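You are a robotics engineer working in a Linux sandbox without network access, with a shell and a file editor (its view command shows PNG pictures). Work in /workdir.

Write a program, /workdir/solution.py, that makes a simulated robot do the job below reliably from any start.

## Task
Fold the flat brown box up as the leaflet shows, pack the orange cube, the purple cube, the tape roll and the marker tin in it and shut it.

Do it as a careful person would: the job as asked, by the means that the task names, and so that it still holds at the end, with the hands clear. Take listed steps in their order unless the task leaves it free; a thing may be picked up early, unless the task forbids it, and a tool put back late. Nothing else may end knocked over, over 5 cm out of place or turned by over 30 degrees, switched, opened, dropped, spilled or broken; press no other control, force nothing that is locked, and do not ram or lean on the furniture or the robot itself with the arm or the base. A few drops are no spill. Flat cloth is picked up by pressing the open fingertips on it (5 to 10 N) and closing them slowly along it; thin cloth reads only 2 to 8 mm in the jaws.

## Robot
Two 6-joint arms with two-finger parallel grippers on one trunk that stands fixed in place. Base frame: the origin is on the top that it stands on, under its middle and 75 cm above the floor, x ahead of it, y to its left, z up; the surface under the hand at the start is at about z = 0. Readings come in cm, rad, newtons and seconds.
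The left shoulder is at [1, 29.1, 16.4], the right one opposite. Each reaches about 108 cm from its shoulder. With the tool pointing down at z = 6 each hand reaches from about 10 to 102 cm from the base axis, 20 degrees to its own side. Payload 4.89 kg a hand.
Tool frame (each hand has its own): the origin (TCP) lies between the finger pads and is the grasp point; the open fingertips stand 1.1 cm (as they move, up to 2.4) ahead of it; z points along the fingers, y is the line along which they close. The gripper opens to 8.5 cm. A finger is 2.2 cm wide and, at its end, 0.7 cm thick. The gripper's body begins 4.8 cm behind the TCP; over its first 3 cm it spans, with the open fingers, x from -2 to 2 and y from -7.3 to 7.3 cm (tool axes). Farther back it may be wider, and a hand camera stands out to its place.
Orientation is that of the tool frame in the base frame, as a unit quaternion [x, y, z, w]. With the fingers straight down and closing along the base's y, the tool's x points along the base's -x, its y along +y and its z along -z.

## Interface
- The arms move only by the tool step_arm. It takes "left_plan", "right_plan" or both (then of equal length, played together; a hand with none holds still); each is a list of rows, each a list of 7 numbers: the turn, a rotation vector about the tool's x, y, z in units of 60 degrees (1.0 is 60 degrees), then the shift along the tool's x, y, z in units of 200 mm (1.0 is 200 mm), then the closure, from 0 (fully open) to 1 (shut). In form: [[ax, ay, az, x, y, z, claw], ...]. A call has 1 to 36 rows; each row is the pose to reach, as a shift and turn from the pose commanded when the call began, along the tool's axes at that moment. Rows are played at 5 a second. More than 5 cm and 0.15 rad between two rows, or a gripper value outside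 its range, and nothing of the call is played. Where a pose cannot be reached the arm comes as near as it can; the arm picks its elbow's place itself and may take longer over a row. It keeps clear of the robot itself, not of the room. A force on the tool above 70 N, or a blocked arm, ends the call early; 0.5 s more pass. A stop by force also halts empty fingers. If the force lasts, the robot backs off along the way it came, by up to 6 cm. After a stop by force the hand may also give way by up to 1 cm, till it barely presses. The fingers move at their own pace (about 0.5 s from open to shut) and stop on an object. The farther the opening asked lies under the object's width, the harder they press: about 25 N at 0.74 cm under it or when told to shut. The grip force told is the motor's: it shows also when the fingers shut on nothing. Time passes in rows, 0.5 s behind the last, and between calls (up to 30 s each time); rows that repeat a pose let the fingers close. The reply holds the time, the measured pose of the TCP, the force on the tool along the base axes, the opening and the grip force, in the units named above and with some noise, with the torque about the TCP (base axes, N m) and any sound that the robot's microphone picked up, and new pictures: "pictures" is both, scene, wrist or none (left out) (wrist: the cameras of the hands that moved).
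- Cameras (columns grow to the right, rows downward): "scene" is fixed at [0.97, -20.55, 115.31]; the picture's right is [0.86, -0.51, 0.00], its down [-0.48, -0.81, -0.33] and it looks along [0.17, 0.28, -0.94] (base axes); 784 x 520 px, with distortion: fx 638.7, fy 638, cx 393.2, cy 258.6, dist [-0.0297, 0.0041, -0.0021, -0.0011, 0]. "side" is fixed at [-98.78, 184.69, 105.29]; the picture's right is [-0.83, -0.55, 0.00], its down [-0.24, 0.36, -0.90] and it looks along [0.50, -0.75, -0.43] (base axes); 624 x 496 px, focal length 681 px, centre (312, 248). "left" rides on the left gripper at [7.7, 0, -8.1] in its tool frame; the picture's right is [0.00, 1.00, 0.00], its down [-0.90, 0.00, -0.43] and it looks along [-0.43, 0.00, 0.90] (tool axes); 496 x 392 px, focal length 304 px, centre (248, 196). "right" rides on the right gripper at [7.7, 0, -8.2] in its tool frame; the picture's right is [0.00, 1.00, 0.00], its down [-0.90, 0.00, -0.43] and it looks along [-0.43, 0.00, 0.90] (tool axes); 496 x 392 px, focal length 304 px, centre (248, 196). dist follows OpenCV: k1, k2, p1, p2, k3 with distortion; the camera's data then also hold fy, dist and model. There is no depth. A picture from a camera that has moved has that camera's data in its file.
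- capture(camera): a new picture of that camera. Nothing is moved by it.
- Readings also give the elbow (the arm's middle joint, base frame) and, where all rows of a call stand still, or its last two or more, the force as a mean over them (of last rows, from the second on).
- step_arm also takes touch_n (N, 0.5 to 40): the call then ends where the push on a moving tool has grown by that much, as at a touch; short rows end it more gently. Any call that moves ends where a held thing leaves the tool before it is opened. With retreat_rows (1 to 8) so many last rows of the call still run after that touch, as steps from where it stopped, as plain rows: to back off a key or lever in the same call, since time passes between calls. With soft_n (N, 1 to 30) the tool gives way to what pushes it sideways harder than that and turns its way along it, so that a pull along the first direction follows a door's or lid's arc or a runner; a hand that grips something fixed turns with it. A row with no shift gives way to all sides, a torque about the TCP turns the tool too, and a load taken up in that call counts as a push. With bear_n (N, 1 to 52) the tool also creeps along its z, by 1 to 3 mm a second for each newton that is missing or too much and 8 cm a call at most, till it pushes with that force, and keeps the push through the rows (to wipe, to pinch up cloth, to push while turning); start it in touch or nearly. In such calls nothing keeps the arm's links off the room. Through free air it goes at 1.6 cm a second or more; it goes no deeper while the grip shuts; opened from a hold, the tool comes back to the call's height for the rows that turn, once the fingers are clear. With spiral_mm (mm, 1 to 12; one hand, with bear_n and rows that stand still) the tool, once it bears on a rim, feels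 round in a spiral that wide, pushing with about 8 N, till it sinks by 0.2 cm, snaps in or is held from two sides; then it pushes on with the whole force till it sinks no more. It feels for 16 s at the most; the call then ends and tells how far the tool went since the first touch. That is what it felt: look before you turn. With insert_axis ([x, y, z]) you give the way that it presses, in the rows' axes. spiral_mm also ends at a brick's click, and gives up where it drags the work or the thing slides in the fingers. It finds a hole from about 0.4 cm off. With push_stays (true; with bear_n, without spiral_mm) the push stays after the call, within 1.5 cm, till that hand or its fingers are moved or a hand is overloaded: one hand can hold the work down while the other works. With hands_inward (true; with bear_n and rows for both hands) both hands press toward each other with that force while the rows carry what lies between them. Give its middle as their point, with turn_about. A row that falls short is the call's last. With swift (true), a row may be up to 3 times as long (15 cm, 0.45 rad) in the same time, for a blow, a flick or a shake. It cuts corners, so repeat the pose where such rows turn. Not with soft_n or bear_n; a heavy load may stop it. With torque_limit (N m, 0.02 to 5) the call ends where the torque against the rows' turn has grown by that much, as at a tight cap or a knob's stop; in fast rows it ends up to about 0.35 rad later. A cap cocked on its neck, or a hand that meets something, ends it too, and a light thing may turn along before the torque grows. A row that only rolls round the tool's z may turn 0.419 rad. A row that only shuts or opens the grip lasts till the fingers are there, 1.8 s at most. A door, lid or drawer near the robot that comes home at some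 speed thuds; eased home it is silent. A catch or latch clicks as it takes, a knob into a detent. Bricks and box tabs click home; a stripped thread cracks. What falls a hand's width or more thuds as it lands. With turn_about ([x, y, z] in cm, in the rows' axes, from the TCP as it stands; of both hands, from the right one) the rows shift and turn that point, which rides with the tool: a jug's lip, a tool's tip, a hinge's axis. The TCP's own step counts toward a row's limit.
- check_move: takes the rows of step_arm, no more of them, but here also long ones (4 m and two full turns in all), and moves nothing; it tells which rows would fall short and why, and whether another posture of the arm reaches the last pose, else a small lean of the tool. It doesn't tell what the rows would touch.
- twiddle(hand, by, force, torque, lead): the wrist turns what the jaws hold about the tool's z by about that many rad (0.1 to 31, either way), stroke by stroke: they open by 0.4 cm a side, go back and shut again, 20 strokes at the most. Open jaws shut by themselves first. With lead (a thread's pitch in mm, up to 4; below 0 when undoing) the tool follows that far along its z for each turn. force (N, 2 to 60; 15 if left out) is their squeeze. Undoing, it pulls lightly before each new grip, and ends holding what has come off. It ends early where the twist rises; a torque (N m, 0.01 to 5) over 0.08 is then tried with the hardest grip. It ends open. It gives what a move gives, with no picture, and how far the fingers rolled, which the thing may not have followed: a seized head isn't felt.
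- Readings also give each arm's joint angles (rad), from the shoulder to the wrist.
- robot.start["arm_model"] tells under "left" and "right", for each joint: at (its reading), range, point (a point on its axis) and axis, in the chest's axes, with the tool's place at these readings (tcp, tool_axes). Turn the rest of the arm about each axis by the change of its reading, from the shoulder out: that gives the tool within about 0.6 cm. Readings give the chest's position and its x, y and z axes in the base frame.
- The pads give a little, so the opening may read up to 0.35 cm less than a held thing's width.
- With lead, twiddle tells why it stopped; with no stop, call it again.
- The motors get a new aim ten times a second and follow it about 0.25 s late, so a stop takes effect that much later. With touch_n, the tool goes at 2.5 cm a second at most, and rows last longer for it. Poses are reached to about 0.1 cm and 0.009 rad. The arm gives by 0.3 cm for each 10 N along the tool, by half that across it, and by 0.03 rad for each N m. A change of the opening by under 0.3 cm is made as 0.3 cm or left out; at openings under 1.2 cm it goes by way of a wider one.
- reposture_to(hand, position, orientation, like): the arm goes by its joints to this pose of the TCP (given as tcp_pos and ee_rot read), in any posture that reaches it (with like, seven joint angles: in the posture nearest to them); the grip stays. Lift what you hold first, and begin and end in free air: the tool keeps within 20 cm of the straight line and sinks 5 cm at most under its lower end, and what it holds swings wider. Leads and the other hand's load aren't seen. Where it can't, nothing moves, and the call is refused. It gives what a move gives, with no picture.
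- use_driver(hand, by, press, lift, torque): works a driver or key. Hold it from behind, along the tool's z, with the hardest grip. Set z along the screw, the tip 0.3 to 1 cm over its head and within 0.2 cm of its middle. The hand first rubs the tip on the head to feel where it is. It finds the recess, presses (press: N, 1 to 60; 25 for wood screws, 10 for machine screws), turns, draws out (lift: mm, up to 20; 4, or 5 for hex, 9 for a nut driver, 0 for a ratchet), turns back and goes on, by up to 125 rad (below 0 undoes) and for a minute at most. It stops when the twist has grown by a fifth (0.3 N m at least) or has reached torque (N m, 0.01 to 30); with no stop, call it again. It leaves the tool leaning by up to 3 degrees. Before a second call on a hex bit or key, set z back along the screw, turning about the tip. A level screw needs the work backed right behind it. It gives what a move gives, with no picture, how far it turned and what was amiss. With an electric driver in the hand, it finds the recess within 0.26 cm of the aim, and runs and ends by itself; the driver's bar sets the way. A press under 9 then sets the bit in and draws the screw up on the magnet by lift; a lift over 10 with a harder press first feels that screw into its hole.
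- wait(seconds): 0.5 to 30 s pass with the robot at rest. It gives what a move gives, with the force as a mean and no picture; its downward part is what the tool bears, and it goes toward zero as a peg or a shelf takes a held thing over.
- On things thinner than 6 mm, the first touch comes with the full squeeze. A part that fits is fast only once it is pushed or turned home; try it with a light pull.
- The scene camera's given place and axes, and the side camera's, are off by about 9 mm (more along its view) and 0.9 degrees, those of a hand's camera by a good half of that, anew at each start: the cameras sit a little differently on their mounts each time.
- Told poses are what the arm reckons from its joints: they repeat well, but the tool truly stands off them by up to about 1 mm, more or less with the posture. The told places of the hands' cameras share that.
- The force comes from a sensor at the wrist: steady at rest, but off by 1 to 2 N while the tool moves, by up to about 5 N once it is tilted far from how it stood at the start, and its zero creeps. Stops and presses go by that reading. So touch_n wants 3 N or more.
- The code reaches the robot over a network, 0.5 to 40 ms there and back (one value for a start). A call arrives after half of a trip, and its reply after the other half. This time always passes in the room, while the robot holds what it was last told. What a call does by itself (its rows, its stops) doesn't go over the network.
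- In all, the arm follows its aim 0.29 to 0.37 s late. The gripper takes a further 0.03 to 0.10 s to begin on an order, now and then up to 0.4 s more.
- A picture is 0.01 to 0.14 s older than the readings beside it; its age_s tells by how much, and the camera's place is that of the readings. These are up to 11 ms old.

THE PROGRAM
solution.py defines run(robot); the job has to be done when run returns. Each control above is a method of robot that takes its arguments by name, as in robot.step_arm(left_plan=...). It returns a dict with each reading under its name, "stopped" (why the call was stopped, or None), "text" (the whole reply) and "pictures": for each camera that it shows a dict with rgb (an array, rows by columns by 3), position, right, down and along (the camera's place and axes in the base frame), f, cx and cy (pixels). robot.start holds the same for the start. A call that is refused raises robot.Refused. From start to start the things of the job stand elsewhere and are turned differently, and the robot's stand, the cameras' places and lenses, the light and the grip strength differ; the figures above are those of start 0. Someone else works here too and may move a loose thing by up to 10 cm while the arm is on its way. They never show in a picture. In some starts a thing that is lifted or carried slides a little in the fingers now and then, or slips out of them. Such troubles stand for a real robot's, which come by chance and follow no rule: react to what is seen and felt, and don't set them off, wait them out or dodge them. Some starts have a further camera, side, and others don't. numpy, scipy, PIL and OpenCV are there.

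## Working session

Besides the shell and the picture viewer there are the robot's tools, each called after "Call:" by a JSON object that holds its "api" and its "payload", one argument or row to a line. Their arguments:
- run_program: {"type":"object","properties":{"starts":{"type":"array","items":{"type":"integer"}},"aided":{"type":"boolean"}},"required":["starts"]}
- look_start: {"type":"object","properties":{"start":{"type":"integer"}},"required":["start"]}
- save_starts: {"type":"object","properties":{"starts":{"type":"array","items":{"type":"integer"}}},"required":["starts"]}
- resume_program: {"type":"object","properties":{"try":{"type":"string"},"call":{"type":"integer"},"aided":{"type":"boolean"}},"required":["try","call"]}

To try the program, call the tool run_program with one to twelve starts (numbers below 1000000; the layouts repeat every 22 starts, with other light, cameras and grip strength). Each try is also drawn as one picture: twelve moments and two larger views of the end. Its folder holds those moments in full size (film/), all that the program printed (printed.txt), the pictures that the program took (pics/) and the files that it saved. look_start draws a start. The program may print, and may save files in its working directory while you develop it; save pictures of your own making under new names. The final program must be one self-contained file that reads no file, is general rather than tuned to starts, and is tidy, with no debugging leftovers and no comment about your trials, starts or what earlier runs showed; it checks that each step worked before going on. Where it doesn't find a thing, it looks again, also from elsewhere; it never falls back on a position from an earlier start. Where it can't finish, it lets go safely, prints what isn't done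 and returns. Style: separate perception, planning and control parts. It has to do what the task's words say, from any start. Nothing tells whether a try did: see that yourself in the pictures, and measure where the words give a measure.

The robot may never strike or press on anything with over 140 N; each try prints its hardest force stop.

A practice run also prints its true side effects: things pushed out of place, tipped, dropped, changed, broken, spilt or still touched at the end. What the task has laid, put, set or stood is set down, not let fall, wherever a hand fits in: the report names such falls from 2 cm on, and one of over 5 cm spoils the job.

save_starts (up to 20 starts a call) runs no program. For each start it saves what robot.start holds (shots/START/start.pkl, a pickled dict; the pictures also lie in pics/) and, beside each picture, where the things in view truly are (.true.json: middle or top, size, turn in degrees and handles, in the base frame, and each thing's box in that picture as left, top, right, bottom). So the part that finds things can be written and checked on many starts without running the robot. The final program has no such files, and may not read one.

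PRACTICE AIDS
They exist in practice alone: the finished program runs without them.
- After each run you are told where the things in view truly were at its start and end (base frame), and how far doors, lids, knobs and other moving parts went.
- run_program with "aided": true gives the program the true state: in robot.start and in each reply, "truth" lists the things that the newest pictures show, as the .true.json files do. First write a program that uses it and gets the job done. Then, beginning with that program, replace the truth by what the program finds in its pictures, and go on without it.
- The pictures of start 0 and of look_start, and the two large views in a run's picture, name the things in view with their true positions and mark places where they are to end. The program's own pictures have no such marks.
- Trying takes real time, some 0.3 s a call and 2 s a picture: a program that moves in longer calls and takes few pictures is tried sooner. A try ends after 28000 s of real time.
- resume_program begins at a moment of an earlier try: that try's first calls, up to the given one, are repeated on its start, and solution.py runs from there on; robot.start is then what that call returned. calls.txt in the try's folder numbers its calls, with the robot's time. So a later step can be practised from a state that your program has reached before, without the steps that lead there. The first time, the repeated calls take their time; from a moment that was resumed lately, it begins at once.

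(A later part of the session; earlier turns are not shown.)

```bash
cd /workdir && cat src/00_head.py src/10_geometry.py
```

```text
"""Fold the flat box as its leaflet shows, pack the four goods in it and shut it.

Parts: geometry, models, perception, planning, control, and the job's steps.
Lengths are in cm, forces in N, joint angles in rad and all other angles in degrees.
"""
import re
from collections import namedtuple
from contextlib import suppress
from dataclasses import dataclass, field, replace
from functools import lru_cache
from itertools import product

import cv2
import numpy as np
from scipy import ndimage, optimize, sparse
from scipy.sparse.csgraph import dijkstra
from scipy.spatial.transform import Rotation


# ======================================================================================
# Geometry
# ======================================================================================
X, Y, Z = np.eye(3)
HANDS = ("left", "right")


class Failed(Exception):
    """A step of the job did not work."""


class FellShort(Failed):
    """The robot did not take a hand all the way to a pose."""


def other(hand):
    return HANDS[hand == "left"]


def unit(v):
    v = np.asarray(v, float)
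    return v / np.linalg.norm(v, axis=-1, keepdims=True)


def wrap(deg, period=360.0):
    return (deg + period / 2) % period - period / 2


def heading(deg):
    return np.array([np.cos(np.radians(deg)), np.sin(np.radians(deg)), 0.0])


def turn(axis, deg):
    """Rotation matrix about a unit axis."""
    k = np.array([[0, -axis[2], axis[1]], [axis[2], 0, -axis[0]], [-axis[1], axis[0], 0]], float)
    a = np.radians(deg)
    return np.eye(3) + np.sin(a) * k + (1 - np.cos(a)) * k @ k


def pose(p=(0, 0, 0), R=np.eye(3)):
    T = np.eye(4)
    T[:3, :3], T[:3, 3] = R, p
    return T


def planar(x, y, yaw):
    return pose((x, y, 0), turn(Z, yaw))


def yaw_of(T):
    return np.degrees(np.arctan2(T[1, 0], T[0, 0]))


def hinge(point, axis, deg):
    R = turn(axis, deg)
    return pose(point - R @ point, R)


def apply(T, points):
    return np.asarray(points, float) @ T[:3, :3].T + T[:3, 3]


def apply_all(Ts, points):
    """The points under each of several transforms."""
    return points @ np.swapaxes(Ts[..., :3, :3], -1, -2) + Ts[..., None, :3, 3]


def shifted(T, by):
    T = np.array(T)
    T[..., :3, 3] += by
    return T


def blend(A, B, share):
    """The pose that lies this share of the way from A to B."""
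    spin = Rotation.from_matrix(A[:3, :3].T @ B[:3, :3]).as_rotvec()
    return pose(A[:3, 3] + share * (B - A)[:3, 3], A[:3, :3] @ Rotation.from_rotvec(share * spin).as_matrix())


def gap(A, B):
    """Distance (cm) and angle (rad) between two poses."""
    cos = (np.trace(A[:3, :3].T @ B[:3, :3]) - 1) / 2
    return np.linalg.norm((A - B)[:3, 3]), np.arccos(np.clip(cos, -1, 1))


def upright(facing, lean=0.0, toward=0.0):
    """Fingers down, the hand camera on the side `facing`, the wrist leaning to the side `toward`."""
    return turn(heading(toward + 90), lean) @ turn(Z, facing) @ np.diag([1.0, -1.0, -1.0])


# ======================================================================================
# Models: the arms
# ======================================================================================
MIRROR = {"left": -1.0, "right": 1.0}
SHOULDER = {"left": np.array([6.0, 42.0, 16.4]), "right": np.array([6.0, -42.0, 16.4])}
UPPER_ARM, FOREARM, WRIST_LINK, TOOL_LENGTH = 42.5, 39.2, 10.0, 24.2
SHOULDER_OUT, ELBOW_IN, WRIST_OUT = 13.8, 13.1, 12.7
JOINT_LOW = np.array([-2.9, -1.6, 0.3, -1.1, 0.35, -3.03])
JOINT_HIGH = np.array([2.9, 1.9, 2.76, 4.7, 2.8, 3.03])
FULL_OPENING = 8.5


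def opening(claw):
    return FULL_OPENING * (1 - claw)


def claw_for(width):
    return float(np.clip(1 - width / FULL_OPENING, 0, 1))


def tip_ahead(claw):
    """How far the fingertips stand ahead of the TCP."""
    return np.interp(claw, [0, 0.25, 0.5, 0.75, 1], [1.1, 1.7, 2.12, 2.33, 2.36])


def at_tip(point, R, claw=1.0, finger=0):
    """The TCP pose that puts the end of one finger (+1, -1), or the middle of both (0), at a point."""
    offset = [0, finger * (opening(claw) / 2 + 0.35), tip_ahead(claw)]
    return pose(np.asarray(point, float) - R @ offset, R)


def joints_for(hand, poses):
    """Joint angles for TCP poses (elbow up, wrist not flipped); NaN where there are none."""
    s, side_step = MIRROR[hand], SHOULDER_OUT - ELBOW_IN + WRIST_OUT
    x, t = poses[..., :3, 0], poses[..., :3, 2]
    r = poses[..., :3, 3] - TOOL_LENGTH * t - SHOULDER[hand]
    dot = lambda a, b: (a * b).sum(-1)
    with np.errstate(invalid="ignore"):
        phi = np.arctan2(r[..., 1], r[..., 0]) - s * np.arcsin(side_step / np.hypot(r[..., 0], r[..., 1]))
        phi = (phi + np.pi) % (2 * np.pi) - np.pi
        u = np.stack([np.cos(phi), np.sin(phi), 0 * phi], -1)
        psi = np.arctan2(-dot(t, u), -t[..., 2])
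        d = u * np.cos(psi)[..., None] - Z * np.sin(psi)[..., None]
        out, up = dot(r, u) - WRIST_LINK * np.cos(psi), r[..., 2] + WRIST_LINK * np.sin(psi)
        elbow = np.arccos((out ** 2 + up ** 2 - UPPER_ARM ** 2 - FOREARM ** 2) / (2 * UPPER_ARM * FOREARM))
        lift = np.arctan2(out, up) - np.arctan2(FOREARM * np.sin(elbow), UPPER_ARM + FOREARM * np.cos(elbow))
        bend = np.arccos(s * (t[..., 1] * u[..., 0] - t[..., 0] * u[..., 1]))
        roll = s * np.arctan2(dot(np.cross(-d, x), t), dot(-d, x))
    return np.stack([s * phi, lift, elbow, lift + elbow - psi, bend, roll], -1)


def arm_frame(hand, q):
    """The vectors that the arm's links run along: shoulder point, up, the joints' common axis, upper
    arm, forearm, wrist link, and the tool's x, y and z."""
    s = MIRROR[hand]
    sin, cos = (lambda a: np.sin(a)[..., None]), (lambda a: np.cos(a)[..., None])
    phi, fore, psi = s * q[..., 0], q[..., 1] + q[..., 2], q[..., 1] + q[..., 2] - q[..., 3]
    u, a = X * cos(phi) + Y * sin(phi), s * (Y * cos(phi) - X * sin(phi))
    d = u * cos(psi) - Z * sin(psi)
    t = a * cos(q[..., 4]) - (u * sin(psi) + Z * cos(psi)) * sin(q[..., 4])
    x = -d * cos(q[..., 5]) - s * np.cross(t, d) * sin(q[..., 5])
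    return np.stack([SHOULDER[hand] + 0 * u, Z + 0 * u, a, u * sin(q[..., 1]) + Z * cos(q[..., 1]),
                     u * sin(fore) + Z * cos(fore), d, x, np.cross(t, x), t], -2)


TCP_MIX = np.array([1, 0, SHOULDER_OUT - ELBOW_IN + WRIST_OUT, UPPER_ARM, FOREARM, WRIST_LINK, 0, 0, TOOL_LENGTH])


def tcp_for(hand, q):
    frame = arm_frame(hand, q)
    T = np.zeros(q.shape[:-1] + (4, 4))
    T[..., :3, :3], T[..., :3, 3], T[..., 3, 3] = np.swapaxes(frame[..., 6:, :], -1, -2), TCP_MIX @ frame, 1
    return T


@lru_cache(None)
def ball_model(claw):
    """The arm as balls: their middles as mixes of arm_frame's vectors, their radii and their parts."""
    inner, wrist = SHOULDER_OUT - ELBOW_IN, TCP_MIX[2]
    balls = [("base", 7.0, 1, z, 0, 0, 0, 0, 0, 0, 0) for z in (-11, -5, 1)]
    balls += [("shoulder", 6.0, 1, 0, a, 0, 0, 0, 0, 0, 0) for a in (7, 11.5, 15.8)]
    balls += [("upper", 5.0, 1, 0, SHOULDER_OUT, h, 0, 0, 0, 0, 0) for h in np.linspace(6, 38, 8)]
    balls += [("elbow", 5.7, 1, 0, a, UPPER_ARM, 0, 0, 0, 0, 0) for a in (2.5, 8.5, 14.5)]
    balls += [("fore", 4.0, 1, 0, inner, UPPER_ARM, h, 0, 0, 0, 0) for h in np.linspace(5, 35, 8)]
    balls += [("wrist", 4.1, 1, 0, inner + a, UPPER_ARM, FOREARM, 0, 0, 0, 0) for a in (-2, 2, 6, 10)]
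    balls += [("wrist", 4.1, 1, 0, wrist, UPPER_ARM, FOREARM, d, 0, 0, 0) for d in (-1, 3, 7, 11)]
    balls += [("wrist", 4.1, 1, 0, wrist, UPPER_ARM, FOREARM, WRIST_LINK, 0, 0, t) for t in (-2, 4)]
    half, tip, knuckle = opening(claw) / 2, tip_ahead(claw), 6.0 - claw
    hand = [("hand", 3.9, 0, 0, z) for z in (-16.5, -13.3, -10.3)]
    hand += [("hand", 1.9, 8.2, 0, -9.2), ("hand", 1.0, 5.5, 0, -10.5), ("hand", 1.9, -3.7, 0, -9.2),
             ("hand", 2.0, 0, 0, -6.6)]
    for s in (1, -1):
        hand += [("hand", 1.8, 0, s * knuckle, -6.6), ("hand", 2.0, 0, s * 2.8, -6.6),
                 ("hand", 1.6, 0, s * (half + 1.8 + knuckle) / 2, (tip - 11.8) / 2),
                 ("link", 1.6, 0, s * (half + 1.6), tip - 5.2),
                 ("pad", 1.1, 0, s * (half + 0.5), tip - 2.9), ("pad", 1.0, 0, s * (half + 0.4), tip - 1.0)]
    balls += [(part, r, *TCP_MIX[:6], x, y, TOOL_LENGTH + z) for part, r, x, y, z in hand]
    return np.array([b[2:] for b in balls], float), np.array([b[1] for b in balls]), np.array([b[0] for b in balls])


RADII, PARTS = ball_model(0.0)[1:]
HEAVY = np.isin(PARTS, ("base", "shoulder", "upper"))
GRIPPER = np.isin(PARTS, ("hand", "link", "pad"))
GUARD = RADII + 2.0 * HEAVY + 0.5 * np.isin(PARTS, ("upper", "wrist"))  # what the robot keeps from its own links
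BULK = RADII + 2.7 * HEAVY  # what other things have to keep from them


def balls_of(hand, q, claw):
    return ball_model(round(float(claw), 2))[0] @ arm_frame(hand, q)


def gripper_balls(poses, claw):
    return apply_all(poses, ball_model(round(float(claw), 2))[0][GRIPPER, 6:] - TOOL_LENGTH * Z)


def ball_gaps(A, ra, B, rb):
    """The least gap between two sets of balls; leading axes broadcast."""
    A, B = A.astype(np.float32), B.astype(np.float32)
    gaps = A @ np.swapaxes(-2 * B, -1, -2)
    gaps += (A * A).sum(-1)[..., :, None]
    gaps += (B * B).sum(-1)[..., None, :] + 0.01
    np.sqrt(gaps, out=gaps)
    gaps -= (ra[:, None] + rb).astype(np.float32)
    return gaps.min((-1, -2))


POST = [((-0.5, 0, 0), (-0.5, 0, 1), 5.4), ((-9, 0, 9), (2.5, 0, 9), 3.0), ((0, 0, 10), (-24, 0, 100), 2.6)]
FEET = {hand: SHOULDER[hand] + np.outer([-11, -5, 1], Z) for hand in HANDS}
TABLE_REAR = -5.0  # the table reaches at least as far back as the post's foot


def footprints(foot_radius):
    """The post's foot, its bracket and the arms' feet, as rods."""
    return [POST[0], ((-9, 0, 0.5), (2.5, 0, 0.5), 3.0)] + [(foot[0] - 9 * Z, foot[2], foot_radius) for foot in FEET.values()]


def rod_distance(points, rods):
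    """Distance to the nearest of some round rods (two ends and a radius each)."""
    distances = []
    for a, b, radius in rods:
        offset, axis = points - np.array(a), np.subtract(b, a)
        offset = offset - np.clip(offset @ axis / (axis @ axis), 0, 1)[..., None] * axis
        distances.append(np.sqrt(np.einsum("...i,...i", offset, offset)) - radius)
    return np.min(distances, axis=0)


# ======================================================================================
# Models: the box, in its own frame (x to its right, y toward the lid, z up from the table)
# ======================================================================================
CARD = 0.3


def mirrored(half):
    return list(half) + [(-x, y) for x, y in reversed(half)]


def box_panels():
    """Each panel's parent, a point on its crease, the crease's axis and its outline when flat."""
    panels = {
        "floor": (None, (0, 0), X, mirrored([(9.4, -9.9), (9.4, 9.9)])),
        "front": ("floor", (0, -9.9), -X, mirrored([(9.4, -14.9), (9.4, -9.9)])),
        "rim": ("front", (0, -14.9), -X, mirrored([(9.05, -15.55), (9.05, -14.9)])),
        "inner": ("rim", (0, -15.55), -X, mirrored([(8.8, -20.35), (9.05, -15.55)])),
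        "back": ("floor", (0, 9.9), X, mirrored([(9.25, 9.9), (9.25, 15.0)])),
        "lid": ("back", (0, 15.0), X, mirrored([(8.85, 15.0), (8.85, 33.7)])),
        "flap": ("lid", (0, 33.7), X, mirrored([(8.4, 33.7), (7.35, 37.75)])),
    }
    for s, name in ((1, "right"), (-1, "left")):
        flip = lambda points, sy=1: [(s * x, sy * y) for x, y in points]
        ear = [(9.65, 9.55), (14.25, 9.55), (14.25, 13.6), (13.3, 15.4), (9.65, 15.4)]
        wing = [(8.85, 15.3), (10.05, 15.8), (11.05, 16.8), (12.05, 18.3), (12.9, 20.0), (12.9, 31.1), (8.85, 32.8)]
        panels[name + " side"] = ("floor", (9.4 * s, 0), -s * Y, flip([(9.4, -9.7), (14.4, -9.7), (14.4, 9.7), (9.4, 9.7)]))
        panels[name + " front ear"] = (name + " side", (0, -9.55), -X, flip(ear, -1))
        panels[name + " back ear"] = (name + " side", (0, 9.55), X, flip(ear))
        panels[name + " wing"] = ("lid", (8.85 * s, 0), -s * Y, flip(wing))
    return {name: Panel(parent, np.array([*point, CARD / 2]), axis, np.array(outline))
            for name, (parent, point, axis, outline) in panels.items()}


Panel = namedtuple("Panel", "parent point axis outline")
PANELS = box_panels()
SIDES, EARS, WINGS = ([name for name in PANELS if name.endswith(kind)] for kind in ("side", "ear", "wing"))


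def panel_frame(name, angles):
    """The transform from the flat blank to where this panel is with the creases at these angles."""
    panel = PANELS[name]
    if panel.parent is None:
        return np.eye(4)
    return panel_frame(panel.parent, angles) @ hinge(panel.point, panel.axis, angles.get(name, 0.0))


def raised_blocks(angles):
    """The panels that are off the table, as blocks: (pose of the middle, half sizes)."""
    blocks = {}
    for name, panel in PANELS.items():
        low, high, frame = panel.outline.min(0), panel.outline.max(0), panel_frame(name, angles)
        if not np.allclose(frame, np.eye(4), atol=0.1):
            blocks[name] = frame @ pose([*(low + high) / 2, CARD / 2]), np.array([*(high - low) / 2, CARD / 2])
    return blocks


def edge_points(outline, spacing, z):
    """Points along a closed outline."""
    corners = np.column_stack([outline, np.full(len(outline), z)])
    return np.concatenate([np.linspace(a, b, int(np.linalg.norm(b - a) / spacing) + 1, endpoint=False)
                           for a, b in zip(corners, np.roll(corners, -1, 0))])


def box_points(angles):
    return np.concatenate([apply(panel_frame(name, angles), edge_points(panel.outline, 1.2, CARD / 2))
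                           for name, panel in PANELS.items()])


def block_distance(points, block):
    T, half = block
    over = np.abs((points - T[..., None, :3, 3]) @ T[..., :3, :3]) - half
    outside = np.maximum(over, 0)
    return np.sqrt(np.einsum("...i,...i", outside, outside)) + np.minimum(over.max(-1), 0)


def blocks_distance(points, blocks):
    distance = np.full(points.shape[:-1], 99.0)
    for block in blocks:
        distance = np.minimum(distance, block_distance(points, block))
    return distance


# The leaflet's stand, in its own frame: x from the middle of its foot away from the reader.
LEAFLET_WIDTH, LEAFLET_DEPTH, LEAFLET_HEIGHT = 42.0, 19.3, 26.5
LEAFLET_UP, LEAFLET_FACE = turn(Y, 30) @ Z, turn(Y, 30) @ -X
LEAFLET_SOLID = np.concatenate([edge_points(np.array([(x0, -22.5), (x0, 22.5), (x1, 22.5), (x1, -22.5)]), 4.0, z)
                                for z, x0, x1 in ((0, -1.0, 20.3), (27.5, 14.5, 20.3))])
TRAY_SIZE, TRAY_RIM = np.array([21.0, 24.0]), 1.3
GOODS_LEVEL = 0.35  # the height of the tray's floor and of the box's

# A good's frame has its origin under its middle. `period` is the turn after which it looks the same.
Good = namedtuple("Good", "width height radius period")
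GOODS = {"orange cube": Good(3.4, 3.4, 2.3, 90), "purple cube": Good(3.4, 3.4, 2.3, 90),
         "tape roll": Good(5.0, 1.9, 2.6, 30), "marker tin": Good(4.9, 2.9, 2.5, 30)}


def leaflet_distance(points, leaflet):
    local = (points - leaflet[:3, 3]) @ leaflet[:3, :3]
    section = np.maximum.reduce([local @ LEAFLET_FACE, -local[..., 0], local[..., 0] - LEAFLET_DEPTH,
                                 local[..., 2] - LEAFLET_HEIGHT])
    beside = np.abs(local[..., 1]) - LEAFLET_WIDTH / 2
    return np.hypot(np.maximum(section, 0), np.maximum(beside, 0)) + np.minimum(np.maximum(section, beside), 0)


def tray_distance(points, tray):
    """Distance to the tray's rim."""
    local = np.abs((points - tray[:3, 3]) @ tray[:3, :3])
    aside = np.abs((local[..., :2] - TRAY_SIZE / 2 + 0.3).max(-1)) - 0.3
    return np.hypot(np.maximum(aside, 0), np.maximum(local[..., 2] - TRAY_RIM, 0))


def goods_distance(points, goods):
    """Distance to the nearest of some goods, given as their poses by name."""
    distance = np.full(points.shape[:-1], 99.0)
    for name, T in goods.items():
        offset = points - T[:3, 3]
        aside, above = np.hypot(offset[..., 0], offset[..., 1]) - GOODS[name].radius, offset[..., 2] - GOODS[name].height
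        distance = np.minimum(distance, np.where(above > 0, np.hypot(np.maximum(aside, 0), above), aside))
    return distance
```

```bash
cd /workdir && sed -n 262,345p src/40_strokes.py; for s in 3 8 15; do echo "== $s"; awk '/plan (right|left) wing/{p=1} /^pack/{p=0} p' runs/086_start$s/debug.txt | cut -c1-250; done
```

```text
    slots = [slot for slot in SLOTS if goods_distance(slot, scene.packed) > good.radius + 0.5]
    for hand, lean in product(HANDS, (0, 12, -12, 22, -22)):
        picks = grasp_poses(name, [lying[:3, 3]], yaw_of(lying) + np.arange(0, 360, good.period), lean)
        rooms, balls = arm_room(around, hand, picks, claw_for(good.width + 2.5))
        rooms, beside_box = rooms.min(1), np.nan_to_num((scene.box_distance(balls) - BULK).min((1, 2)))
        best = np.argmax(np.minimum(rooms, AMPLE) + np.clip(beside_box, -1, 1) - 99 * (rooms <= 0))
        if rooms[best] > 0 and slots:
            rows = [(keys, abs(lean) / 5 / good.height) for keys in grasp_poses(name, slots, range(0, 360, 15), lean)]
            role = make_role(rows, claw_for(good.width + 1.2), None, [scene.angles])
            beside = (goods_distance(gripper_balls(role.poses, role.claw), scene.packed) - RADII[GRIPPER]).min((1, 2))
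            role = role._replace(rooms=np.minimum(np.minimum(role.rooms, beside + 0.8), rooms[best] + 0.5))
            variants.append(Variant(picks[best], role, [], (hand,), balls[best]))
    return make_stroke(name, variants, [scene.angles])


# The back wall's and the lid's angle, and how far from the lid's crease the fingers push. The back wall has to
# stand before the wings come down over its ears, so for that stretch they push close to the crease.
SHUTTING = [(62, 33, 14), (62, 38, 14), (68, 36, 3.8), (91, 45, 3.8), (91, 65, 5.5), (90, 80, 13), (90, 91, 14)]


def shutting_point(R, x, back, lid, reach):
    """Where the shut fingertips touch the lid's outside, `reach` from its crease."""
    frame = panel_frame("lid", {"back": back, "lid": lid})
    sides = R[:, :2].T @ -frame[:3, 2]
    corner = R[:, :2] @ (np.tanh(8 * sides) * [1.1, FINGER])
    return apply(frame, [x, 15.0 + reach, 0]) + corner


def shut_stroke(name, angles):
    shapes = [angles] + [{**angles, "back": back, "lid": lid} for back, lid in ((62, 33), (90, 50), (90, 70), (90, 90))]
    variants = []
    for x in (-2, 2):
        rows = []
        for facing, (lean, toward) in product((90, 270), [(12, 90), (20, 45), (20, 135), (22, 90)]):
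            R = upright(facing, lean, toward)
            tips = [(x, 30, 24), (x, 30, 15)] + [shutting_point(R, x, *SHUTTING[i]) for i in (0, 2, 3, 5, 6)]
            rows.append((tips_at(tips, R), (lean - 12) / 20 + 0.5 * (facing == 270)))
        fence = [(tips_at([(x, -13.0, 9), (x, -10.3 - (FINGER_CORNERS @ R[1]).max(), 2.5)], R), cost)
                 for R, cost in orientations(range(0, 360, 45), (15, 28), (225, 270, 315), 0.3)]
        variants.append(Variant(x, make_role(rows), [make_role(fence, 1.0, range(7), shapes)]))
    return make_stroke(name, variants, shapes)


# ======================================================================================
# Planning: which hand does what
# ======================================================================================
Plan = namedtuple("Plan", "score room stroke hand offset work helps")
AMPLE = 3.0  # more room than this is no gain


def arm_room(scene, hand, poses, claw, tall=()):
    """The room around an arm in these poses, and its balls. `tall` are blocks that its links must miss."""
    q = joints_for(hand, poses)
    balls = balls_of(hand, q, claw)
    room = np.minimum.reduce([own_clearance(hand, q, balls),
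                              (scene.furniture_distance(balls[..., 3:, :]) - RADII[3:]).min(-1),
                              (blocks_distance(balls[..., ~GRIPPER, :], tall) - BULK[~GRIPPER]).min(-1)])
    return np.nan_to_num(room, nan=-99.0), balls


def role_options(scene, role, hand, tall, bound):
    """The rows of a role that score over `bound` with the box where it lies: numbers, rooms, the arm's balls."""
    poses = scene.box @ role.poses
    q = joints_for(hand, poses)
    with np.errstate(invalid="ignore"):
        usable = np.abs(np.diff(q, axis=1)).max((1, 2), initial=0.0) < 2.5
    usable &= np.isfinite(q).all((1, 2)) & (np.minimum(role.rooms, AMPLE) - role.costs > bound)
    if role.presses:
        usable &= poses[:, -1, 0, 3] > TABLE_REAR
    rows, rooms = np.flatnonzero(usable), np.minimum(role.rooms, AMPLE)[usable]
    for key in np.roll(range(poses.shape[1]), -1):
        if len(rows):
            rooms = np.minimum(rooms, arm_room(scene, hand, poses[rows, key], role.claw, tall)[0])
            good = rooms - role.costs[rows] > bound
            rows, rooms = rows[good], rooms[good]
    order = np.argsort(role.costs[rows] - rooms, kind="stable")
    return rows[order], rooms[order], balls_of(hand, q[rows[order]], role.claw)


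def plan_variant(scene, stroke, variant, hand, bound):
    tall, work, best = [(scene.box @ T, half) for T, half in stroke.tall], variant.work, None
    rows, rooms, balls = role_options(scene, work, hand, tall, bound)
    helpers = []
    for role in variant.helps if len(rows) else ():
== 3
plan right wing left 1.8 0.5 off 2 z [-0.3 -0.2 -0.9] t 727
   confirm 1.0 0.99 87.5 0.07 0.1
      T confirm_box err=(0.2, 0.3, 0, 0)
   press [-6.1 -8.2 39.8] [-4.7 -1.2 41.3] [ 0.   -0.01  0.  ]
   pin [-4.9 -4.   0.3] [ 0.  0. -1.] [-4.7 -1.2 41.3]
   bears True [-0.   -0.32  0.53]
   on [ 2.  30.4  1.1] F [ 0.6  2.8 -0.5] w 6.54 call 303
      T on err=(0.1, 0.3, 0, 0) flap=79.6
   ridden [ 2.   3.4 17.1] F [-0.3  1.1 -0.4] w 6.5 call 305
      T ridden err=(0.1, 0.3, 0, 0) flap=59.2 lid=110.7
   press [ 2.3  2.  24. ] [ 0.4 -0.5 24.8] [0.01 0.01 0.  ]
   grip 0.87 15.9
   back up [ 2.2  9.7 19.9] F [ 2.7  6.8 -6.5] w 1.33 call 319
      T back up LBE=90.0 err=(0.0, 0.4, 1, 0) flap=171.3 inner=89.9 lid=-3.6 rim=89.3
   held [ 2.1 17.1 18.3] F [ 0.   0.1 -1.1] w 0.87 call 323
      T held err=(0.0, -0.3, -1, 0) lid=26.0
  move to [18. -4.] -10.0 for left wing 2.1
wing left wing 2.1 1.8 t 812
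       10 1.3 0.87 2.8       22 2.9 0.95 4.8       33 6.1 1.1 6.5       44 10.0 1.29 8.2       56 14.9 1.41 9.0       72 9.6 1.22 8.4       90 0.0 0.87 7.5       155 0.0 0.87 7.3   wing push 6.4
   wing [-7.2 14.7 18.6] F [-4.6 -2.   2.2] w 0.0 call 338
      T wing LBE=85.9 Lwing=139.9 RBE=85.9 back=45.3 err=(-0.7, -0.1, -1, 0) lid=29.8
wing right wing 0.7 -0.2 t 842
       10 1.3 0.91 4.7       22 3.7 1.03 6.1       33 8.2 1.29 8.1       44 14.9 1.44 7.0       56 18.8 1.44 8.3       72 10.0 1.18 6.7       90 0.0 0.87 6.9       155 0.0 0.87 6.2   wing push 5.2
   wing [ 6.6 14.7 18.6] F [ 4.  -1.8  1.2] w 0.0 call 352
      T wing Lwing=81.9 Rwing=145.8 back=42.7 err=(0.1, -0.9, 1, 0) lid=35.8
   view left 0.81 0
   fit 1.0 0.97 125.0 {'back': 46, 'lid': 18, 'flap': 104}
     = find_box True call 358 log 63 ([18.4, -3.2], -10)
      T find_box Rwing=85.6 err=(-0.0, -0.1, 0, 0) flap=104.1 lid=21.8
== 8
plan right wing left 2.2 1.6 off 0 z [-0.3 -0.2 -0.9] t 712
   confirm 0.99 0.99 86.0 0.13 0.1
      T confirm_box err=(0.1, -0.0, 0, 0)
   press [-8.5 -5.  38.5] [-4.8 -1.2 39.6] [0.01 0.   0.  ]
   pin [-5.  -4.   0.3] [ 0.  0. -1.] [-4.8 -1.2 39.6]
   bears True [-0.    0.07  0.5 ]
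   on [ 0.  30.8  1.1] F [0.2 1.7 1.4] w 6.45 call 303
      T on err=(0.1, -0.0, 0, 0) flap=79.4
   ridden [ 0.1  3.3 16.9] F [ 0.2 -0.5  1.1] w 6.4 call 305
      T ridden err=(0.0, -0.0, 0, 0) flap=58.4 lid=112.1
   press [ 0.4 -2.  24.1] [ 2.5  0.  22.9] [-0.01  0.    0.01]
STOP stopped in row 5 (left hand): the held thing left the tool; the commanded pose is now the measured one [ 0.64 -0.    2.02  1.78  1.29 -2.27] [ 0.47 -0.11  2.63  2.53  1.57 -1.36]
   grip 0.88 17.2
   back up [ 0.1  9.7 20. ] F [ 2.7  5.7 -0.9] w 1.36 call 320
      T back up LBE=90.1 err=(0.0, 0.1, 0, 0) flap=167.3 lid=-2.0
   held [ 0.  17.1 18.3] F [-0.3 -1.6  1.4] w 0.88 call 324
      T held err=(-0.0, -0.2, 0, 0) flap=172.0 lid=26.9
wing left wing 2.2 1.9 t 788
       10 1.3 0.88 2.6       22 2.9 0.97 3.9       33 6.3 1.07 6.7       44 8.9 1.15 6.6       56 11.0 1.15 7.2       72 5.8 0.92 6.7       90 0.0 0.88 8.0       155 0.0 0.88 5.7   wing push 5.7
   wing [-6.4 14.4 18.5] F [-4.6 -3.1  1. ] w 0.0 call 337
      T wing LBE=86.2 Lwing=148.2 RBE=86.4 back=47.4 err=(-0.5, -0.5, -1, 0)
RETRY there is no place with room for the right wing
   view left 0.81 0
   fit 1.0 0.98 132.5 {'back': 44, 'lid': 23, 'flap': 103}
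     = find_box True call 344 log 61 ([29.2, -11.6], 16)
      T find_box Lwing=87.2 back=43.7 err=(-0.0, -0.1, 0, 0) flap=104.1 lid=23.5
plan right wing left 2.2 1.6 off 0 z [ 0.  -0.3 -1. ] t 847
   confirm 1.0 0.96 125.0 0.05 0.1
      T confirm_box err=(-0.1, -0.1, 0, 0)
   press [-8.8 -4.5 39.6] [-5.2  0.3 41.4] [ 0.   -0.01  0.  ]
   pin [ 0.  -5.4  0.3] [ 0.  0. -1.] [-5.2  0.3 41.4]
   bears False [-0.   -0.6  -0.15]
   on [ 0.  17.5 19.9] F [-0.1 -0.9 -0.1] w 6.45 call 358
      T on err=(-0.1, -0.1, 0, 0)
   ridden [-0.   9.5 23.6] F [-0.5 -0.9 -0.1] w 6.45 call 360
      T ridden err=(-0.2, -0.1, 0, 0) lid=35.8
   press [-1.2  2.2 23.6] [ 0.2 -0.8 26.1] [ 0.    0.   -0.01]
   grip 0.53 26.0
   height [ 0.29 -1.    2.16] [ 0.  -0.6  2.8]
   back up [ 0.   9.4 22. ] F [-0.3  0.9 -2.1] w 0.84 call 375
      T back up err=(-0.2, -0.1, 0, 0) flap=162.1 lid=20.6
   held [-0.  17.5 20.4] F [-0.1 -1.9 -0.4] w 0.53 call 379
      T held err=(-0.1, -0.1, 0, 0) flap=172.0 lid=33.2
wing right wing 2.2 1.6 t 925
       10 1.3 0.57 3.9       22 3.7 0.67 5.0       33 7.6 0.92 6.1       44 14.2 1.11 6.5       56 19.1 1.2 7.0       72 11.4 0.92 7.5       90 0.0 0.53 7.1       155 0.0 0.53 6.7   wing push 6.0
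   wing [ 6.5 14.5 18.6] F [ 5.  -2.1  0.3] w 0.0 call 392
      T wing Rwing=148.3 back=37.5 err=(0.9, 0.1, 1, 2) lid=39.1
   view right 0.22 2
   fit 1.0 0.98 136.5 {'back': 27, 'lid': 29, 'flap': 109}
     = find_box True call 399 log 69 ([28.9, -11.9], 14)
      T find_box LBE=84.0 RBE=84.2 Rwing=87.3 back=24.5 err=(0.0, -0.3, -1, 0) flap=104.2 lid=29.8
== 15
plan right wing left 1.2 0.0 off 0 z [ 0.3 -0.2 -0.9] t 757
   confirm 0.96 0.99 105.0 0.08 0.2
      T confirm_box err=(0.1, -0.0, 0, 0)
   press [ -6.2 -11.5  41.3] [-2.7 -3.3 39.2] [-0.01 -0.02  0.  ]
   pin [ 0.  -3.1  0.7] [ 0.   0.4 -0.9] [-2.7 -3.3 39.2]
   bears True [ 0.01 -0.15 -1.06]
   on [ 0.  30.6 -0.5] F [0.7 2.  2.9] w 6.44 call 333
      T on err=(0.1, -0.0, 0, 0) flap=86.9 lid=-11.9
   ridden [-0.   3.4 17. ] F [ 1.6 -0.4  1.1] w 6.4 call 335
      T ridden err=(0.1, 0.1, 0, 0) flap=58.0 lid=111.4
   press [ 2.1  1.5 25.1] [-0.2  0.7 25.2] [0.01 0.   0.  ]
STOP stopped in row 5 (left hand): the held thing left the tool; the commanded pose is now the measured one [ 1.67 -0.32  2.21  1.55  1.63 -0.15] [ 1.08  0.42  2.    2.33  1.16 -1.82]
   grip 0.89 16.6
   back up [-0.   9.7 20.1] F [ 1.3  5.3 -0.8] w 1.35 call 350
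      T back up err=(0.1, 0.2, 0, 0) flap=166.6 lid=-2.5
   held [-0.  17.1 18.4] F [ 1.8 -0.9  1.3] w 0.89 call 354
      T held err=(0.2, -0.2, 1, 0) flap=172.0 lid=27.1
wing left wing 0.4 -0.5 t 836
       10 1.3 0.89 3.9       22 2.9 0.96 5.5       33 5.8 1.09 7.5       44 9.2 1.16 7.8       56 11.0 1.16 7.6       72 5.8 0.96 6.9       90 0.0 0.89 6.6       155 0.0 0.89 5.9   wing push 5.5
   wing [-6.5 14.6 18.5] F [-6.4 -2.4 -0.3] w 0.0 call 369
      T wing LBE=85.2 Lwing=148.2 RBE=85.6 back=42.8 err=(-0.3, -1.5, -1, 0) lid=38.0
RETRY there is no place with room for the right wing
   KEY 375 right hand out of reach, approached as far as the arm can row 2 (row 2: the arm would meet the robot's body; short by 0.8 cm and 0.0 rad)
STOP out of reach [ 1.93 -0.29  1.78  1.12  1.78  0.18] [ 1.84 -0.1   2.3   2.87  2.    1.85]
   view left 0.81 0
   fit 1.0 0.97 126.5 {'back': 43, 'lid': 23, 'flap': 104}
     = find_box True call 377 log 66 ([4.8, 15.7], 76)
      T find_box Lwing=87.2 err=(0.1, -0.3, 0, 0) flap=104.1 lid=23.0
  move to [ 9. 19.] -90.0 for right wing 2.1
   confirm 1.0 0.98 41.5 0.11 0.2
      T confirm_box err=(0.0, -0.2, 0, 0)
   view right 0.77 0
   fit 1.0 0.98 113.5 {}
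     = find_box True call 389 log 68 ([9.3, 18.9], -90)
      T find_box back=40.9 err=(0.1, 0.2, 0, 0) lid=20.1
plan right wing left 2.1 1.5 off 0 z [ 0.  -0.3 -1. ] t 984
   confirm 0.99 0.99 117.5 0.12 0.3
      T confirm_box err=(0.1, 0.0, 0, 0)
   press [ -4.7 -10.5  40.5] [-1.1 -3.  39.1] [ 0.   -0.01  0.01]
   pin [ 4.9 -3.9  0.5] [-0.1 -0.1 -1. ] [-1.1 -3.  39.1]
   bears False [ 0.   -0.6  -0.15]
   on [-0.  17.8 19.6] F [ 0.3 -0.1  2. ] w 6.44 call 402
      T on err=(0.1, 0.0, 0, 0) lid=23.4
   ridden [ 0.1  9.5 23.5] F [-0.4 -0.8  1.8] w 6.44 call 404
      T ridden RBE=87.3 err=(0.1, 0.0, 0, 0) lid=35.4
   press [ 0.4  0.6 26.1] [ 0.6  0.3 25.9] [-0.01  0.    0.  ]
STOP stopped in row 5 (left hand): the held thing left the tool; the commanded pose is now the measured one [ 0.48 -0.62  2.3   1.68  1.57 -1.09] [ 1.25  0.38  2.09  2.57  1.39 -1.1 ]
   grip 0.56 27.2
   height [-0.96  0.01  1.89] [2.  2.3 4.4]
   back up [-0.   9.4 21.8] F [-0.1  2.9  1.2] w 0.92 call 420
      T back up err=(0.1, 0.0, 0, 0) flap=163.6 lid=16.0
   held [ 0.  17.5 20. ] F [ 0.1 -0.6  2.1] w 0.56 call 424
      T held err=(0.1, -0.1, 0, 0) flap=172.0 lid=32.7
wing right wing 2.2 1.6 t 1058
       10 1.3 0.56 4.0       22 2.9 0.63 5.7       33 5.8 0.79 6.3       44 10.0 0.92 6.1       56 13.4 0.96 6.9       72 7.6 0.76 6.4       90 0.0 0.56 6.4       155 0.0 0.56 5.7   wing push 4.9
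   wing [ 6.5 14.6 18.6] F [ 5.4 -2.1 -0.1] w 0.0 call 437
      T wing RBE=85.3 Rwing=148.2 err=(0.7, 0.0, 0, 1) lid=36.5
   view left 0.22 2
   fit 1.0 0.98 98.0 {'back': 34, 'lid': 22, 'flap': 104}
     = find_box True call 444 log 76 ([9.2, 19.2], -90)
      T find_box LBE=83.5 RBE=83.7 Rwing=87.1 back=28.3 err=(0.0, 0.1, 0, 0) flap=104.2 lid=29.8
  move to [12. 13.] -35.0 for orange cube 2.1
   confirm 1.0 0.99 25.5 0.05 0.0
      T confirm_box err=(-0.0, 0.1, 0, 0)
   view right 0.79 0
   fit 1.0 0.98 115.0 {}
     = find_box True call 455 log 78 ([12.0, 12.9], -35)
      T find_box err=(0.2, -0.0, 0, 0)
```

```bash
cd /workdir && for f in runs/0[6-8]*/printed.txt runs/08*/debug.txt; do n=$(grep -c "^plan .* side" $f); if [ $n -gt 0 ]; then echo -n "$(basename $(dirname $f)):$n/$(grep -c '^plan inner' $f)/$(grep -c '^plan flap' $f) "; fi; done; cat dev/lg.py dev/res.py
```

```text
067_start0:8/0/0 067_start11:2/0/0 068_start0:2/1/0 068_start11:2/1/0 068_start7:2/1/1 071_start1:3/1/0 071_start15:3/0/0 071_start17:2/1/2 071_start8:2/1/1 075_start0:2/1/1 075_start11:2/1/1 075_start12:3/1/1 075_start4:2/1/1 080_start0:2/0/0 080_start11:3/0/0 080_start13:2/0/0 080_start6:2/0/0 081_start0:2/1/1 081_start11:3/1/1 081_start13:2/1/1 081_start3:2/1/1 081_start6:2/1/1 081_start9:2/1/1 086_start11:2/1/2 086_start15:3/1/1 086_start3:2/1/1 086_start6:5/0/0 086_start8:2/1/1 086_start9:2/1/1 import pickle,sys,cv2,numpy as np
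# lg.py run  -> list ; lg.py run out cols scale idx...
L=pickle.load(open(f'/workdir/runs/{sys.argv[1]}/log.pkl','rb'))
if len(sys.argv)==2: print(' '.join(f"{i}:{e['tag'].replace(' ','_')}/{e['hand'][0]}" for i,e in enumerate(L))); sys.exit()
cols,sc=int(sys.argv[3]),float(sys.argv[4]); ims=[]
for i in map(int,sys.argv[5:]):
    e=L[i]; im=cv2.imdecode(e['pic']['rgb'],1)[...,::-1].copy(); im=cv2.resize(im,(int(496*sc),int(392*sc)),interpolation=cv2.INTER_CUBIC if sc>1 else cv2.INTER_AREA)
    im=np.clip(im.astype(float)*min(2.0,235/np.percentile(im,99)),0,255).astype(np.uint8)
    cv2.putText(im,f"{i} {e['tag']} {e['hand']}",(4,14),0,0.5,(0,255,255),1); ims.append(im)
ims+=[0*ims[0]]*(-len(ims)%cols)
cv2.imwrite(f'/workdir/view/{sys.argv[2]}.png',np.vstack([np.hstack(ims[k:k+cols]) for k in range(0,len(ims),cols)]))
import sys,pickle,base64,zlib,numpy as np
# res.py RUN IDX [SCRIPT] -> dev/state.py: restores the scene of that log entry and runs the remaining steps (or SCRIPT's go(job))
L=pickle.load(open(f'/workdir/runs/{sys.argv[1]}/log.pkl','rb')); e=L[int(sys.argv[2])]
st={k:e[k] for k in ('box','angles','leaflet','tray','goods','packed','mounts','neutral','clutter','claw','carrying')}
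blob=base64.b64encode(zlib.compress(pickle.dumps(st))).decode()
extra=open(f'/workdir/dev/{sys.argv[3]}.py').read() if len(sys.argv)>3 else '''
def go(job):
    for step in (job.fold_body,job.fold_lid,job.pack,job.close):
        step()
    say('done')
'''
open('/workdir/dev/state.py','w').write(f'''
import base64,zlib
ST=pickle.loads(zlib.decompress(base64.b64decode("{blob}")))
{extra}
def _run(robot):
    robot.start={{**robot.start,**robot.wait(seconds=0.5)}}; robot.n+={e['call']}
    arms=Arms(robot); scene=Scene(ST['box'],{{**Scene().angles,**ST['angles']}},ST['leaflet'],ST['tray'],Clutter(ST['clutter'],9.0),ST['goods'],ST['packed'])
    eyes=Eyes(robot,arms,scene); eyes.mounts,eyes.neutral=ST['mounts'],ST['neutral']; arms.claw.update(ST['claw']); arms.carrying.update(ST['carrying'])
    job=Job(arms,scene,eyes)
    try: go(job)
    except Failed as error:
        say('FAILED',error)
        with suppress(Failed): job.back_off()
''')
print('resume at call',e['call'],e['tag'])
```

```bash
cd /workdir && for f in runs/086_start15/debug.txt runs/081_start11/printed.txt runs/075_start12/printed.txt runs/071_start1/printed.txt runs/071_start15/printed.txt; do echo "== $f"; awk '/^plan .* side/{p=1} /^plan .* ear/{p=0} p' $f | grep -v "view\|fit\|confirm\|press\|= find" | cut -c1-150 | head -34; done; echo; grep -A14 "^plan flap" runs/086_start11/debug.txt | cut -c1-150
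```

```text
== runs/086_start15/debug.txt
plan right side right 2.2 1.6 off 0 z [ 0.  0. -1.] t 102
   pin [-6.5 -0.   0.7] [ 0.4 -0.  -0.9] [ 1.8  4.8 49.7]
   edge [14.82 -0.01  0.09] [ 3.6 -0.1  0.7]
   edge [14.76 -0.01  0.09] [7.7 0.7 0.2]
   edge [14.7  0.   0.1] [12.8  1.5 -0.3]
   edge [14.69 -0.    0.1 ] [12.2  1.  -0.5]
   edge [14.67 -0.02  0.12] [13.7  1.4 -0.3]
   peak [ 6.6 -0.   2.2] F [0.  0.1 0.5] w 0.0 call 60
      T find_box err=(0.1, -0.1, 0, 0)
plan right side right 2.1 1.5 off 0 z [ 0.  0. -1.] t 165
   pin [-6.6 -0.   0.7] [ 0.4 -0.  -0.9] [ 0.7  7.7 51.1]
   edge [14.82 -0.03  0.07] [3.1 0.  0.7]
   edge [14.75 -0.03  0.05] [7.6 0.6 0.3]
   edge [14.71 -0.04  0.06] [10.7  0.9 -0.2]
   edge [14.68 -0.02  0.09] [12.8 -1.7 -0.7]
   edge [14.65 -0.02  0.12] [15.4 -1.3 -0.4]
   peak [6.6 0.1 2.6] F [ 2.2  0.  10.3] w 0.0 call 82
      T find_box RBE=-3.8 RFE=-3.8 Rside=83.0 err=(0.2, -0.1, 0, 0)
  move to [ 9. 20.] 80.0 for left side 1.6
      T find_box err=(-0.0, -0.3, 0, 0)
plan left side right 1.7 0.8 off 5 z [ 0.  0. -1.] t 239
   pin [ 6.6 -5.1  0.6] [ 0.   0.4 -0.9] [-6.1 -1.9 49.4]
   edge [-14.92  -4.99   0.06] [-4.5  1.   0.4]
   edge [-14.86  -4.99   0.03] [-9.8 -1.3  1.5]
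   edge [-14.82  -5.     0.03] [-12.    1.    2.2]
   edge [-14.79  -4.98   0.06] [-14.8  -0.5   3.2]
   edge [-14.73  -4.98   0.04] [-17.7  -1.4   3.2]
   peak [-6.4 -5.   2.6] F [-1.4 -0.5 11.2] w 0.0 call 114
      T find_box LFE=-8.4 Lside=84.2 err=(0.0, -0.2, 0, 0)
== runs/081_start11/printed.txt
plan right side left 3.0 2.4 off 5 z [ 0.  0. -1.] t 104
   pin [-6.6  5.1  0.5] [ 0.1 -0.1 -1. ] [ 1.  -5.9 48.7]
   edge [14.9   4.96  0.05] [4.4 1.2 1.3]
   edge [14.85  4.97  0.07] [ 8.4 -2.3 -0.4]
   edge [14.8   4.98  0.03] [11.3  0.9  0.8]
   edge [14.77  4.97  0.05] [13.6  0.7  0. ]
   peak [6.6 5.  2.6] F [ 2.5 -0.3 10.8] w 0.0 call 60
      T find_box RBE=-6.4 RFE=-6.4 Rside=83.6 err=(0.1, -0.1, 0, 0)
  move to [ 23. -15.] -10.0 for left side 2.7
      T find_box err=(0.2, -0.0, 0, 0)
plan left side right 2.7 2.1 off 0 z [ 0.  0. -1.] t 185
   pin [ 6.6 -0.1  0.3] [-0.  -0.4 -0.9] [-3.9  4.1 50.6]
   edge [-15.    -0.01   0.04] [-3.4 -1.2  0.4]
   edge [-14.92  -0.02   0.05] [-8.7  0.   0.2]
   edge [-14.86  -0.01   0.04] [-12.8  -0.1   1.2]
   edge [-14.83  -0.     0.04] [-13.3  -0.3   1.4]
   edge [-14.79  -0.01   0.04] [-16.7  -0.6   2.4]
   peak [-6.5  0.   2.2] F [-0.3 -0.   0.2] w 0.0 call 91
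      T find_box err=(0.1, -0.0, 0, 0)
plan left side right 2.7 2.1 off 0 z [ 0.  0. -1.] t 234
   pin [ 6.7 -0.   0.3] [-0.  -0.4 -0.9] [-3.8  4.2 50.3]
   edge [-14.99   0.02   0.05] [-3.4 -1.   2.1]
   edge [-14.92   0.01   0.04] [-8.6  0.4  0.6]
   edge [-14.85   0.01   0.05] [-13.1  -0.3   1.3]
   edge [-14.82   0.01   0.05] [-13.8  -0.3   1.5]
   edge [-14.8    0.02   0.05] [-14.4  -0.2   1.8]
   edge [-14.72  -0.01   0.05] [-17.1   1.5   1.6]
   peak [-6.5  0.1  2.5] F [-2.1  0.3 10.7] w 0.0 call 114
      T find_box LBE=-9.6 LFE=-9.6 Lside=84.6 err=(0.1, -0.1, 0, 0)
== runs/075_start12/printed.txt
plan right side right 2.8 1.9 off -5 z [ 0.  0. -1.] t 61
   pin [-6.6 -5.1  0.3] [ 0.   0.4 -0.9] [-4.1  4.7 48.6]
   edge [14.95 -4.95  0.1 ] [3.4 1.7 1.3]
   edge [14.88 -4.95  0.09] [ 7.5 -1.3  1.9]
   edge [14.85 -4.94  0.09] [10.9 -0.   1.8]
   edge [14.81 -4.94  0.1 ] [13.7 -1.2  2. ]
   edge [14.78 -4.95  0.1 ] [15.   1.4  1.2]
   peak [ 6.6 -5.   2.1] F [ 0.6 -0.1 -0.4] w 0.0 
   look BOX=(18.8, 22.7, 0.2, -29.0, 0)
plan right side right 2.8 1.9 off -5 z [ 0.  0. -1.] t 114
   pin [-6.5 -5.   0.3] [ 0.   0.4 -0.9] [-2.4  5.9 49.4]
   edge [15.06 -4.98  0.06] [ 4.8  1.5 -0.7]
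   edge [14.98 -4.99  0.08] [ 9.4 -1.2 -0.4]
   edge [14.95 -4.99  0.1 ] [12.1 -0.  -0.3]
   edge [14.94 -4.99  0.08] [12.9 -0.3  0.9]
   edge [14.91 -4.99  0.05] [14.5 -1.  -0.6]
   peak [ 6.6 -4.9  2.6] F [ 4.9 -0.2  8.2] w 0.0 BOX=(18.8, 22.6, 0.2, -29.0, 0) RBE=-23.5 RFE=-23.5 Rside=144.7
   look RBE=-9.0 RFE=-9.0 Rside=84.5
  move to [16. 18.] 25.0 for left side 2.6
   look BOX=(16.0, 18.1, 0.2, 25.0, 0)
plan left side left 2.6 2.0 off 0 z [ 0.  0. -1.] t 181
   pin [6.6 0.  0.3] [ 0.   0.4 -0.9] [-2.  -1.8 50.8]
   edge [-14.92  -0.01   0.03] [-3.3 -0.3  2.2]
   edge [-14.82  -0.01   0.03] [-9.4  0.7 -0.1]
   edge [-14.76   0.01   0.04] [-14.2   0.1  -0.1]
   peak [-6.5 -0.1  2.5] F [-1.8  0.2 10.7] w 0.0 BOX=(16.1, 18.1, 0.1, 25.0, 0) LBE=-21.9 LFE=-22.0 Lside=144.1
   look BOX=(16.0, 18.0, 0.2, 24.0, 0) LBE=-8.1 LFE=-8.1 Lside=84.1
== runs/071_start1/printed.txt
plan right side right 1.6 1.3 off 0 z [ 0.  0. -1.] t 61
   pin [-6.6 -0.1  0.5] [ 0.1  0.1 -1. ] [-4.9 13.7 49.3]
   edge [14.98 -0.04  0.06] [ 3.7 -2.1  0.9]
   edge [14.94 -0.03  0.06] [ 8.3 -1.7  0.8]
   edge [14.89 -0.05  0.06] [11.8  0.5 -0.4]
   edge [14.85 -0.06  0.08] [12.8  0.8 -0.1]
   edge [14.84 -0.06  0.08] [13.4 -1.5 -0.4]
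   edge [14.79 -0.06  0.1 ] [15.3  0.1 -0.1]
   peak [6.5 0.  2.2] F [ 0.4 -0.3  0.5] w 0.0 BOX=(15.1, 22.3, 0.2, 17.0, 0)
plan right side right 1.9 1.6 off 0 z [ 0.  0. -1.] t 113
   pin [-6.6 -0.1  0.4] [ 0.1  0.1 -1. ] [-4.1 14.4 49.3]
   edge [15.   -0.02  0.05] [ 3.4 -1.2 -0.2]
   edge [14.96 -0.02  0.06] [7.1 0.4 0.6]
   edge [14.9  -0.04  0.06] [11.5  1.4  0.2]
   edge [14.87 -0.05  0.06] [13.8 -0.6  0.4]
   peak [6.6 0.  2.6] F [ 1.7  0.5 10.5] w 0.0 BOX=(15.1, 22.1, 0.1, 18.0, 0) RBE=-21.4 RFE=-21.4 Rside=143.9
   look BOX=(15.1, 22.1, 0.2, 18.0, 0) RBE=-7.6 RFE=-7.6 Rside=84.0
  move to [18. 19.] 25.0 for left side 2.7
   look BOX=(18.0, 19.0, 0.2, 25.0, 0)
plan left side left 2.7 2.1 off 0 z [ 0.  0. -1.] t 179
   pin [ 6.6 -0.   0.3] [ 0.   0.4 -0.9] [-10.5 -11.4  51.7]
   edge [-14.87   0.05   0.03] [-2.3 -0.8  1.9]
   edge [-14.77   0.03   0.04] [-7.7  0.2 -0.3]
   edge [-14.7    0.06   0.05] [-10.2   0.    0.2]
   edge [-14.58   0.03   0.03] [-12.8   2.3   3.1]
   edge [-14.52   0.05   0.03] [-13.2  -0.2   0.1]
   edge [-14.48   0.07   0.05] [-14.4   1.4   0.7]
   peak [-6.5 -0.1  2.5] F [-2.1  0.1  9.2] w 0.0 BOX=(18.3, 19.2, 0.1, 25.0, 0) LBE=-14.4 LFE=-14.5 Lside=141.5
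   look BOX=(18.1, 19.1, 0.2, 25.0, 0) LBE=-0.4 LFE=-0.4 Lside=82.7
== runs/071_start15/printed.txt
plan right side right 2.4 1.8 off 0 z [ 0.  0. -1.] t 61
   pin [-6.6 -0.   0.6] [ 0.4 -0.  -0.9] [ 1.9 14.5 49. ]
   edge [14.93 -0.02  0.06] [ 4. -0.  0.]
   edge [14.89 -0.04  0.06] [7.4 0.5 0.2]
   edge [14.82 -0.05  0.06] [11.2 -1.8  0. ]
   edge [14.78 -0.03  0.07] [13.3 -1.4 -0.5]
   edge [14.77 -0.01  0.07] [13.5 -1.  -0.8]
   peak [6.7 0.1 2.6] F [2.8 0.2 9.9] w 0.0 BOX=(11.7, 19.9, 0.1, 13.0, 0) RBE=-17.4 RFE=-17.4 Rside=142.4
   look BOX=(11.7, 19.9, 0.2, 13.0, 0) RBE=-4.7 RFE=-4.7 Rside=83.2
  move to [ 9. 21.] 80.0 for left side 1.6
   look BOX=(9.1, 21.0, 0.2, 80.0, 0)
plan left side right 1.7 0.8 off 5 z [ 0.  0. -1.] t 137
   pin [ 6.6 -5.1  0.6] [ 0.   0.4 -0.9] [-13.   -1.1  50.8]
   edge [-15.02  -4.98   0.04] [ 0.6 -0.5 -0.4]
   edge [-14.92  -4.99   0.06] [-3.4 -1.2  0.8]
   edge [-14.89  -4.99   0.05] [-7.6 -1.6  2.5]
   edge [-14.83  -4.98   0.04] [-11.3   0.1   3.8]
   edge [-14.8   -4.98   0.03] [-14.8  -1.9   4.5]
   edge [-14.76  -4.99   0.03] [-16.9   0.9   5.3]
   peak [-6.6 -5.   2.2] F [-0.6 -0.1  0.6] w 0.0 BOX=(9.2, 21.1, 0.2, 80.0, 0) Lside=4.3
plan left side right 1.7 0.8 off 5 z [ 0.  0. -1.] t 184
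   pin [ 6.6 -5.   0.6] [ 0.   0.4 -0.9] [-13.    1.6  47.4]
   edge [-14.98  -5.03   0.13] [-4.2 -1.5 -0.2]
   edge [-14.94  -5.04   0.1 ] [-9.8 -1.8  1.4]
   edge [-14.91  -5.03   0.05] [-14.3  -0.8   1.8]
   edge [-14.9   -5.02   0.05] [-14.5  -0.7   0.9]
   peak [-6.5 -5.   2.7] F [-2.9 -0.8  9.7] w 0.0 BOX=(9.4, 21.2, 0.1, 79.0, 0) LBE=-21.6 LFE=-21.6 Lside=144.0
   look BOX=(9.4, 21.1, 0.2, 79.0, 0) LFE=-7.9 Lside=84.1

plan flap left 3.0 3.0 off 0 z [ 0.  0. -1.] t 542
   confirm 1.0 0.99 72.5 0.14 0.0
      T confirm_box err=(-0.1, 0.0, 0, 0)
   press [ -3.7 -14.   49.4] [-2.8 -7.7 49.8] [ 0.   -0.01  0.  ]
   pin [-0.  18.6  0.2] [ 0.  0. -1.] [-2.8 -7.7 49.8]
STOP stopped in row 9 (left hand): the force on the tool passed its limit at 70 N (the readings are from after the stop); the commanded pose is now th
   edge [ 0.01 37.63  0.04] [-0.2  4.  -0.6]
RETRY the card's edge is not where it was seen
   view right 0.71 0
   fit 1.0 0.99 127.5 {'flap': -2}
     = find_box True call 257 log 49 ([29.0, 7.6], 75)
      T find_box err=(-0.1, -0.1, 0, 0)
plan flap left 3.0 3.0 off 0 z [ 0.  0. -1.] t 576
   confirm 1.0 0.99 74.0 0.08 0.1
      T confirm_box err=(-0.2, -0.1, 0, 0)
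   press [ -3.8 -14.3  52.3] [-2.9 -4.2 48.8] [ 0.01 -0.01  0.  ]
   pin [-0.  18.7  0.2] [ 0.  0. -1.] [-2.9 -4.2 48.8]
   edge [ 0.02 38.45  0.05] [0.9 5.  0.5]
   edge [ 0.03 38.43  0.04] [-1.   9.3  0.4]
   edge [ 0.03 38.35  0.07] [-2.1 14.5  0.9]
   peak [-0.  33.2  3.6] F [ 3.3 -2.  19.6] w 0.0 call 273
   view right 0.73 0
   fit 1.0 0.93 130.5 {'flap': 65}
     = find_box True call 277 log 52 ([28.9, 7.5], 75)
      T find_box err=(-0.1, -0.0, 0, 0) flap=60.7
  move to [ 25. -20.] 5.0 for right wing 2.3
   confirm 1.0 0.99 18.5 0.12 0.1
```

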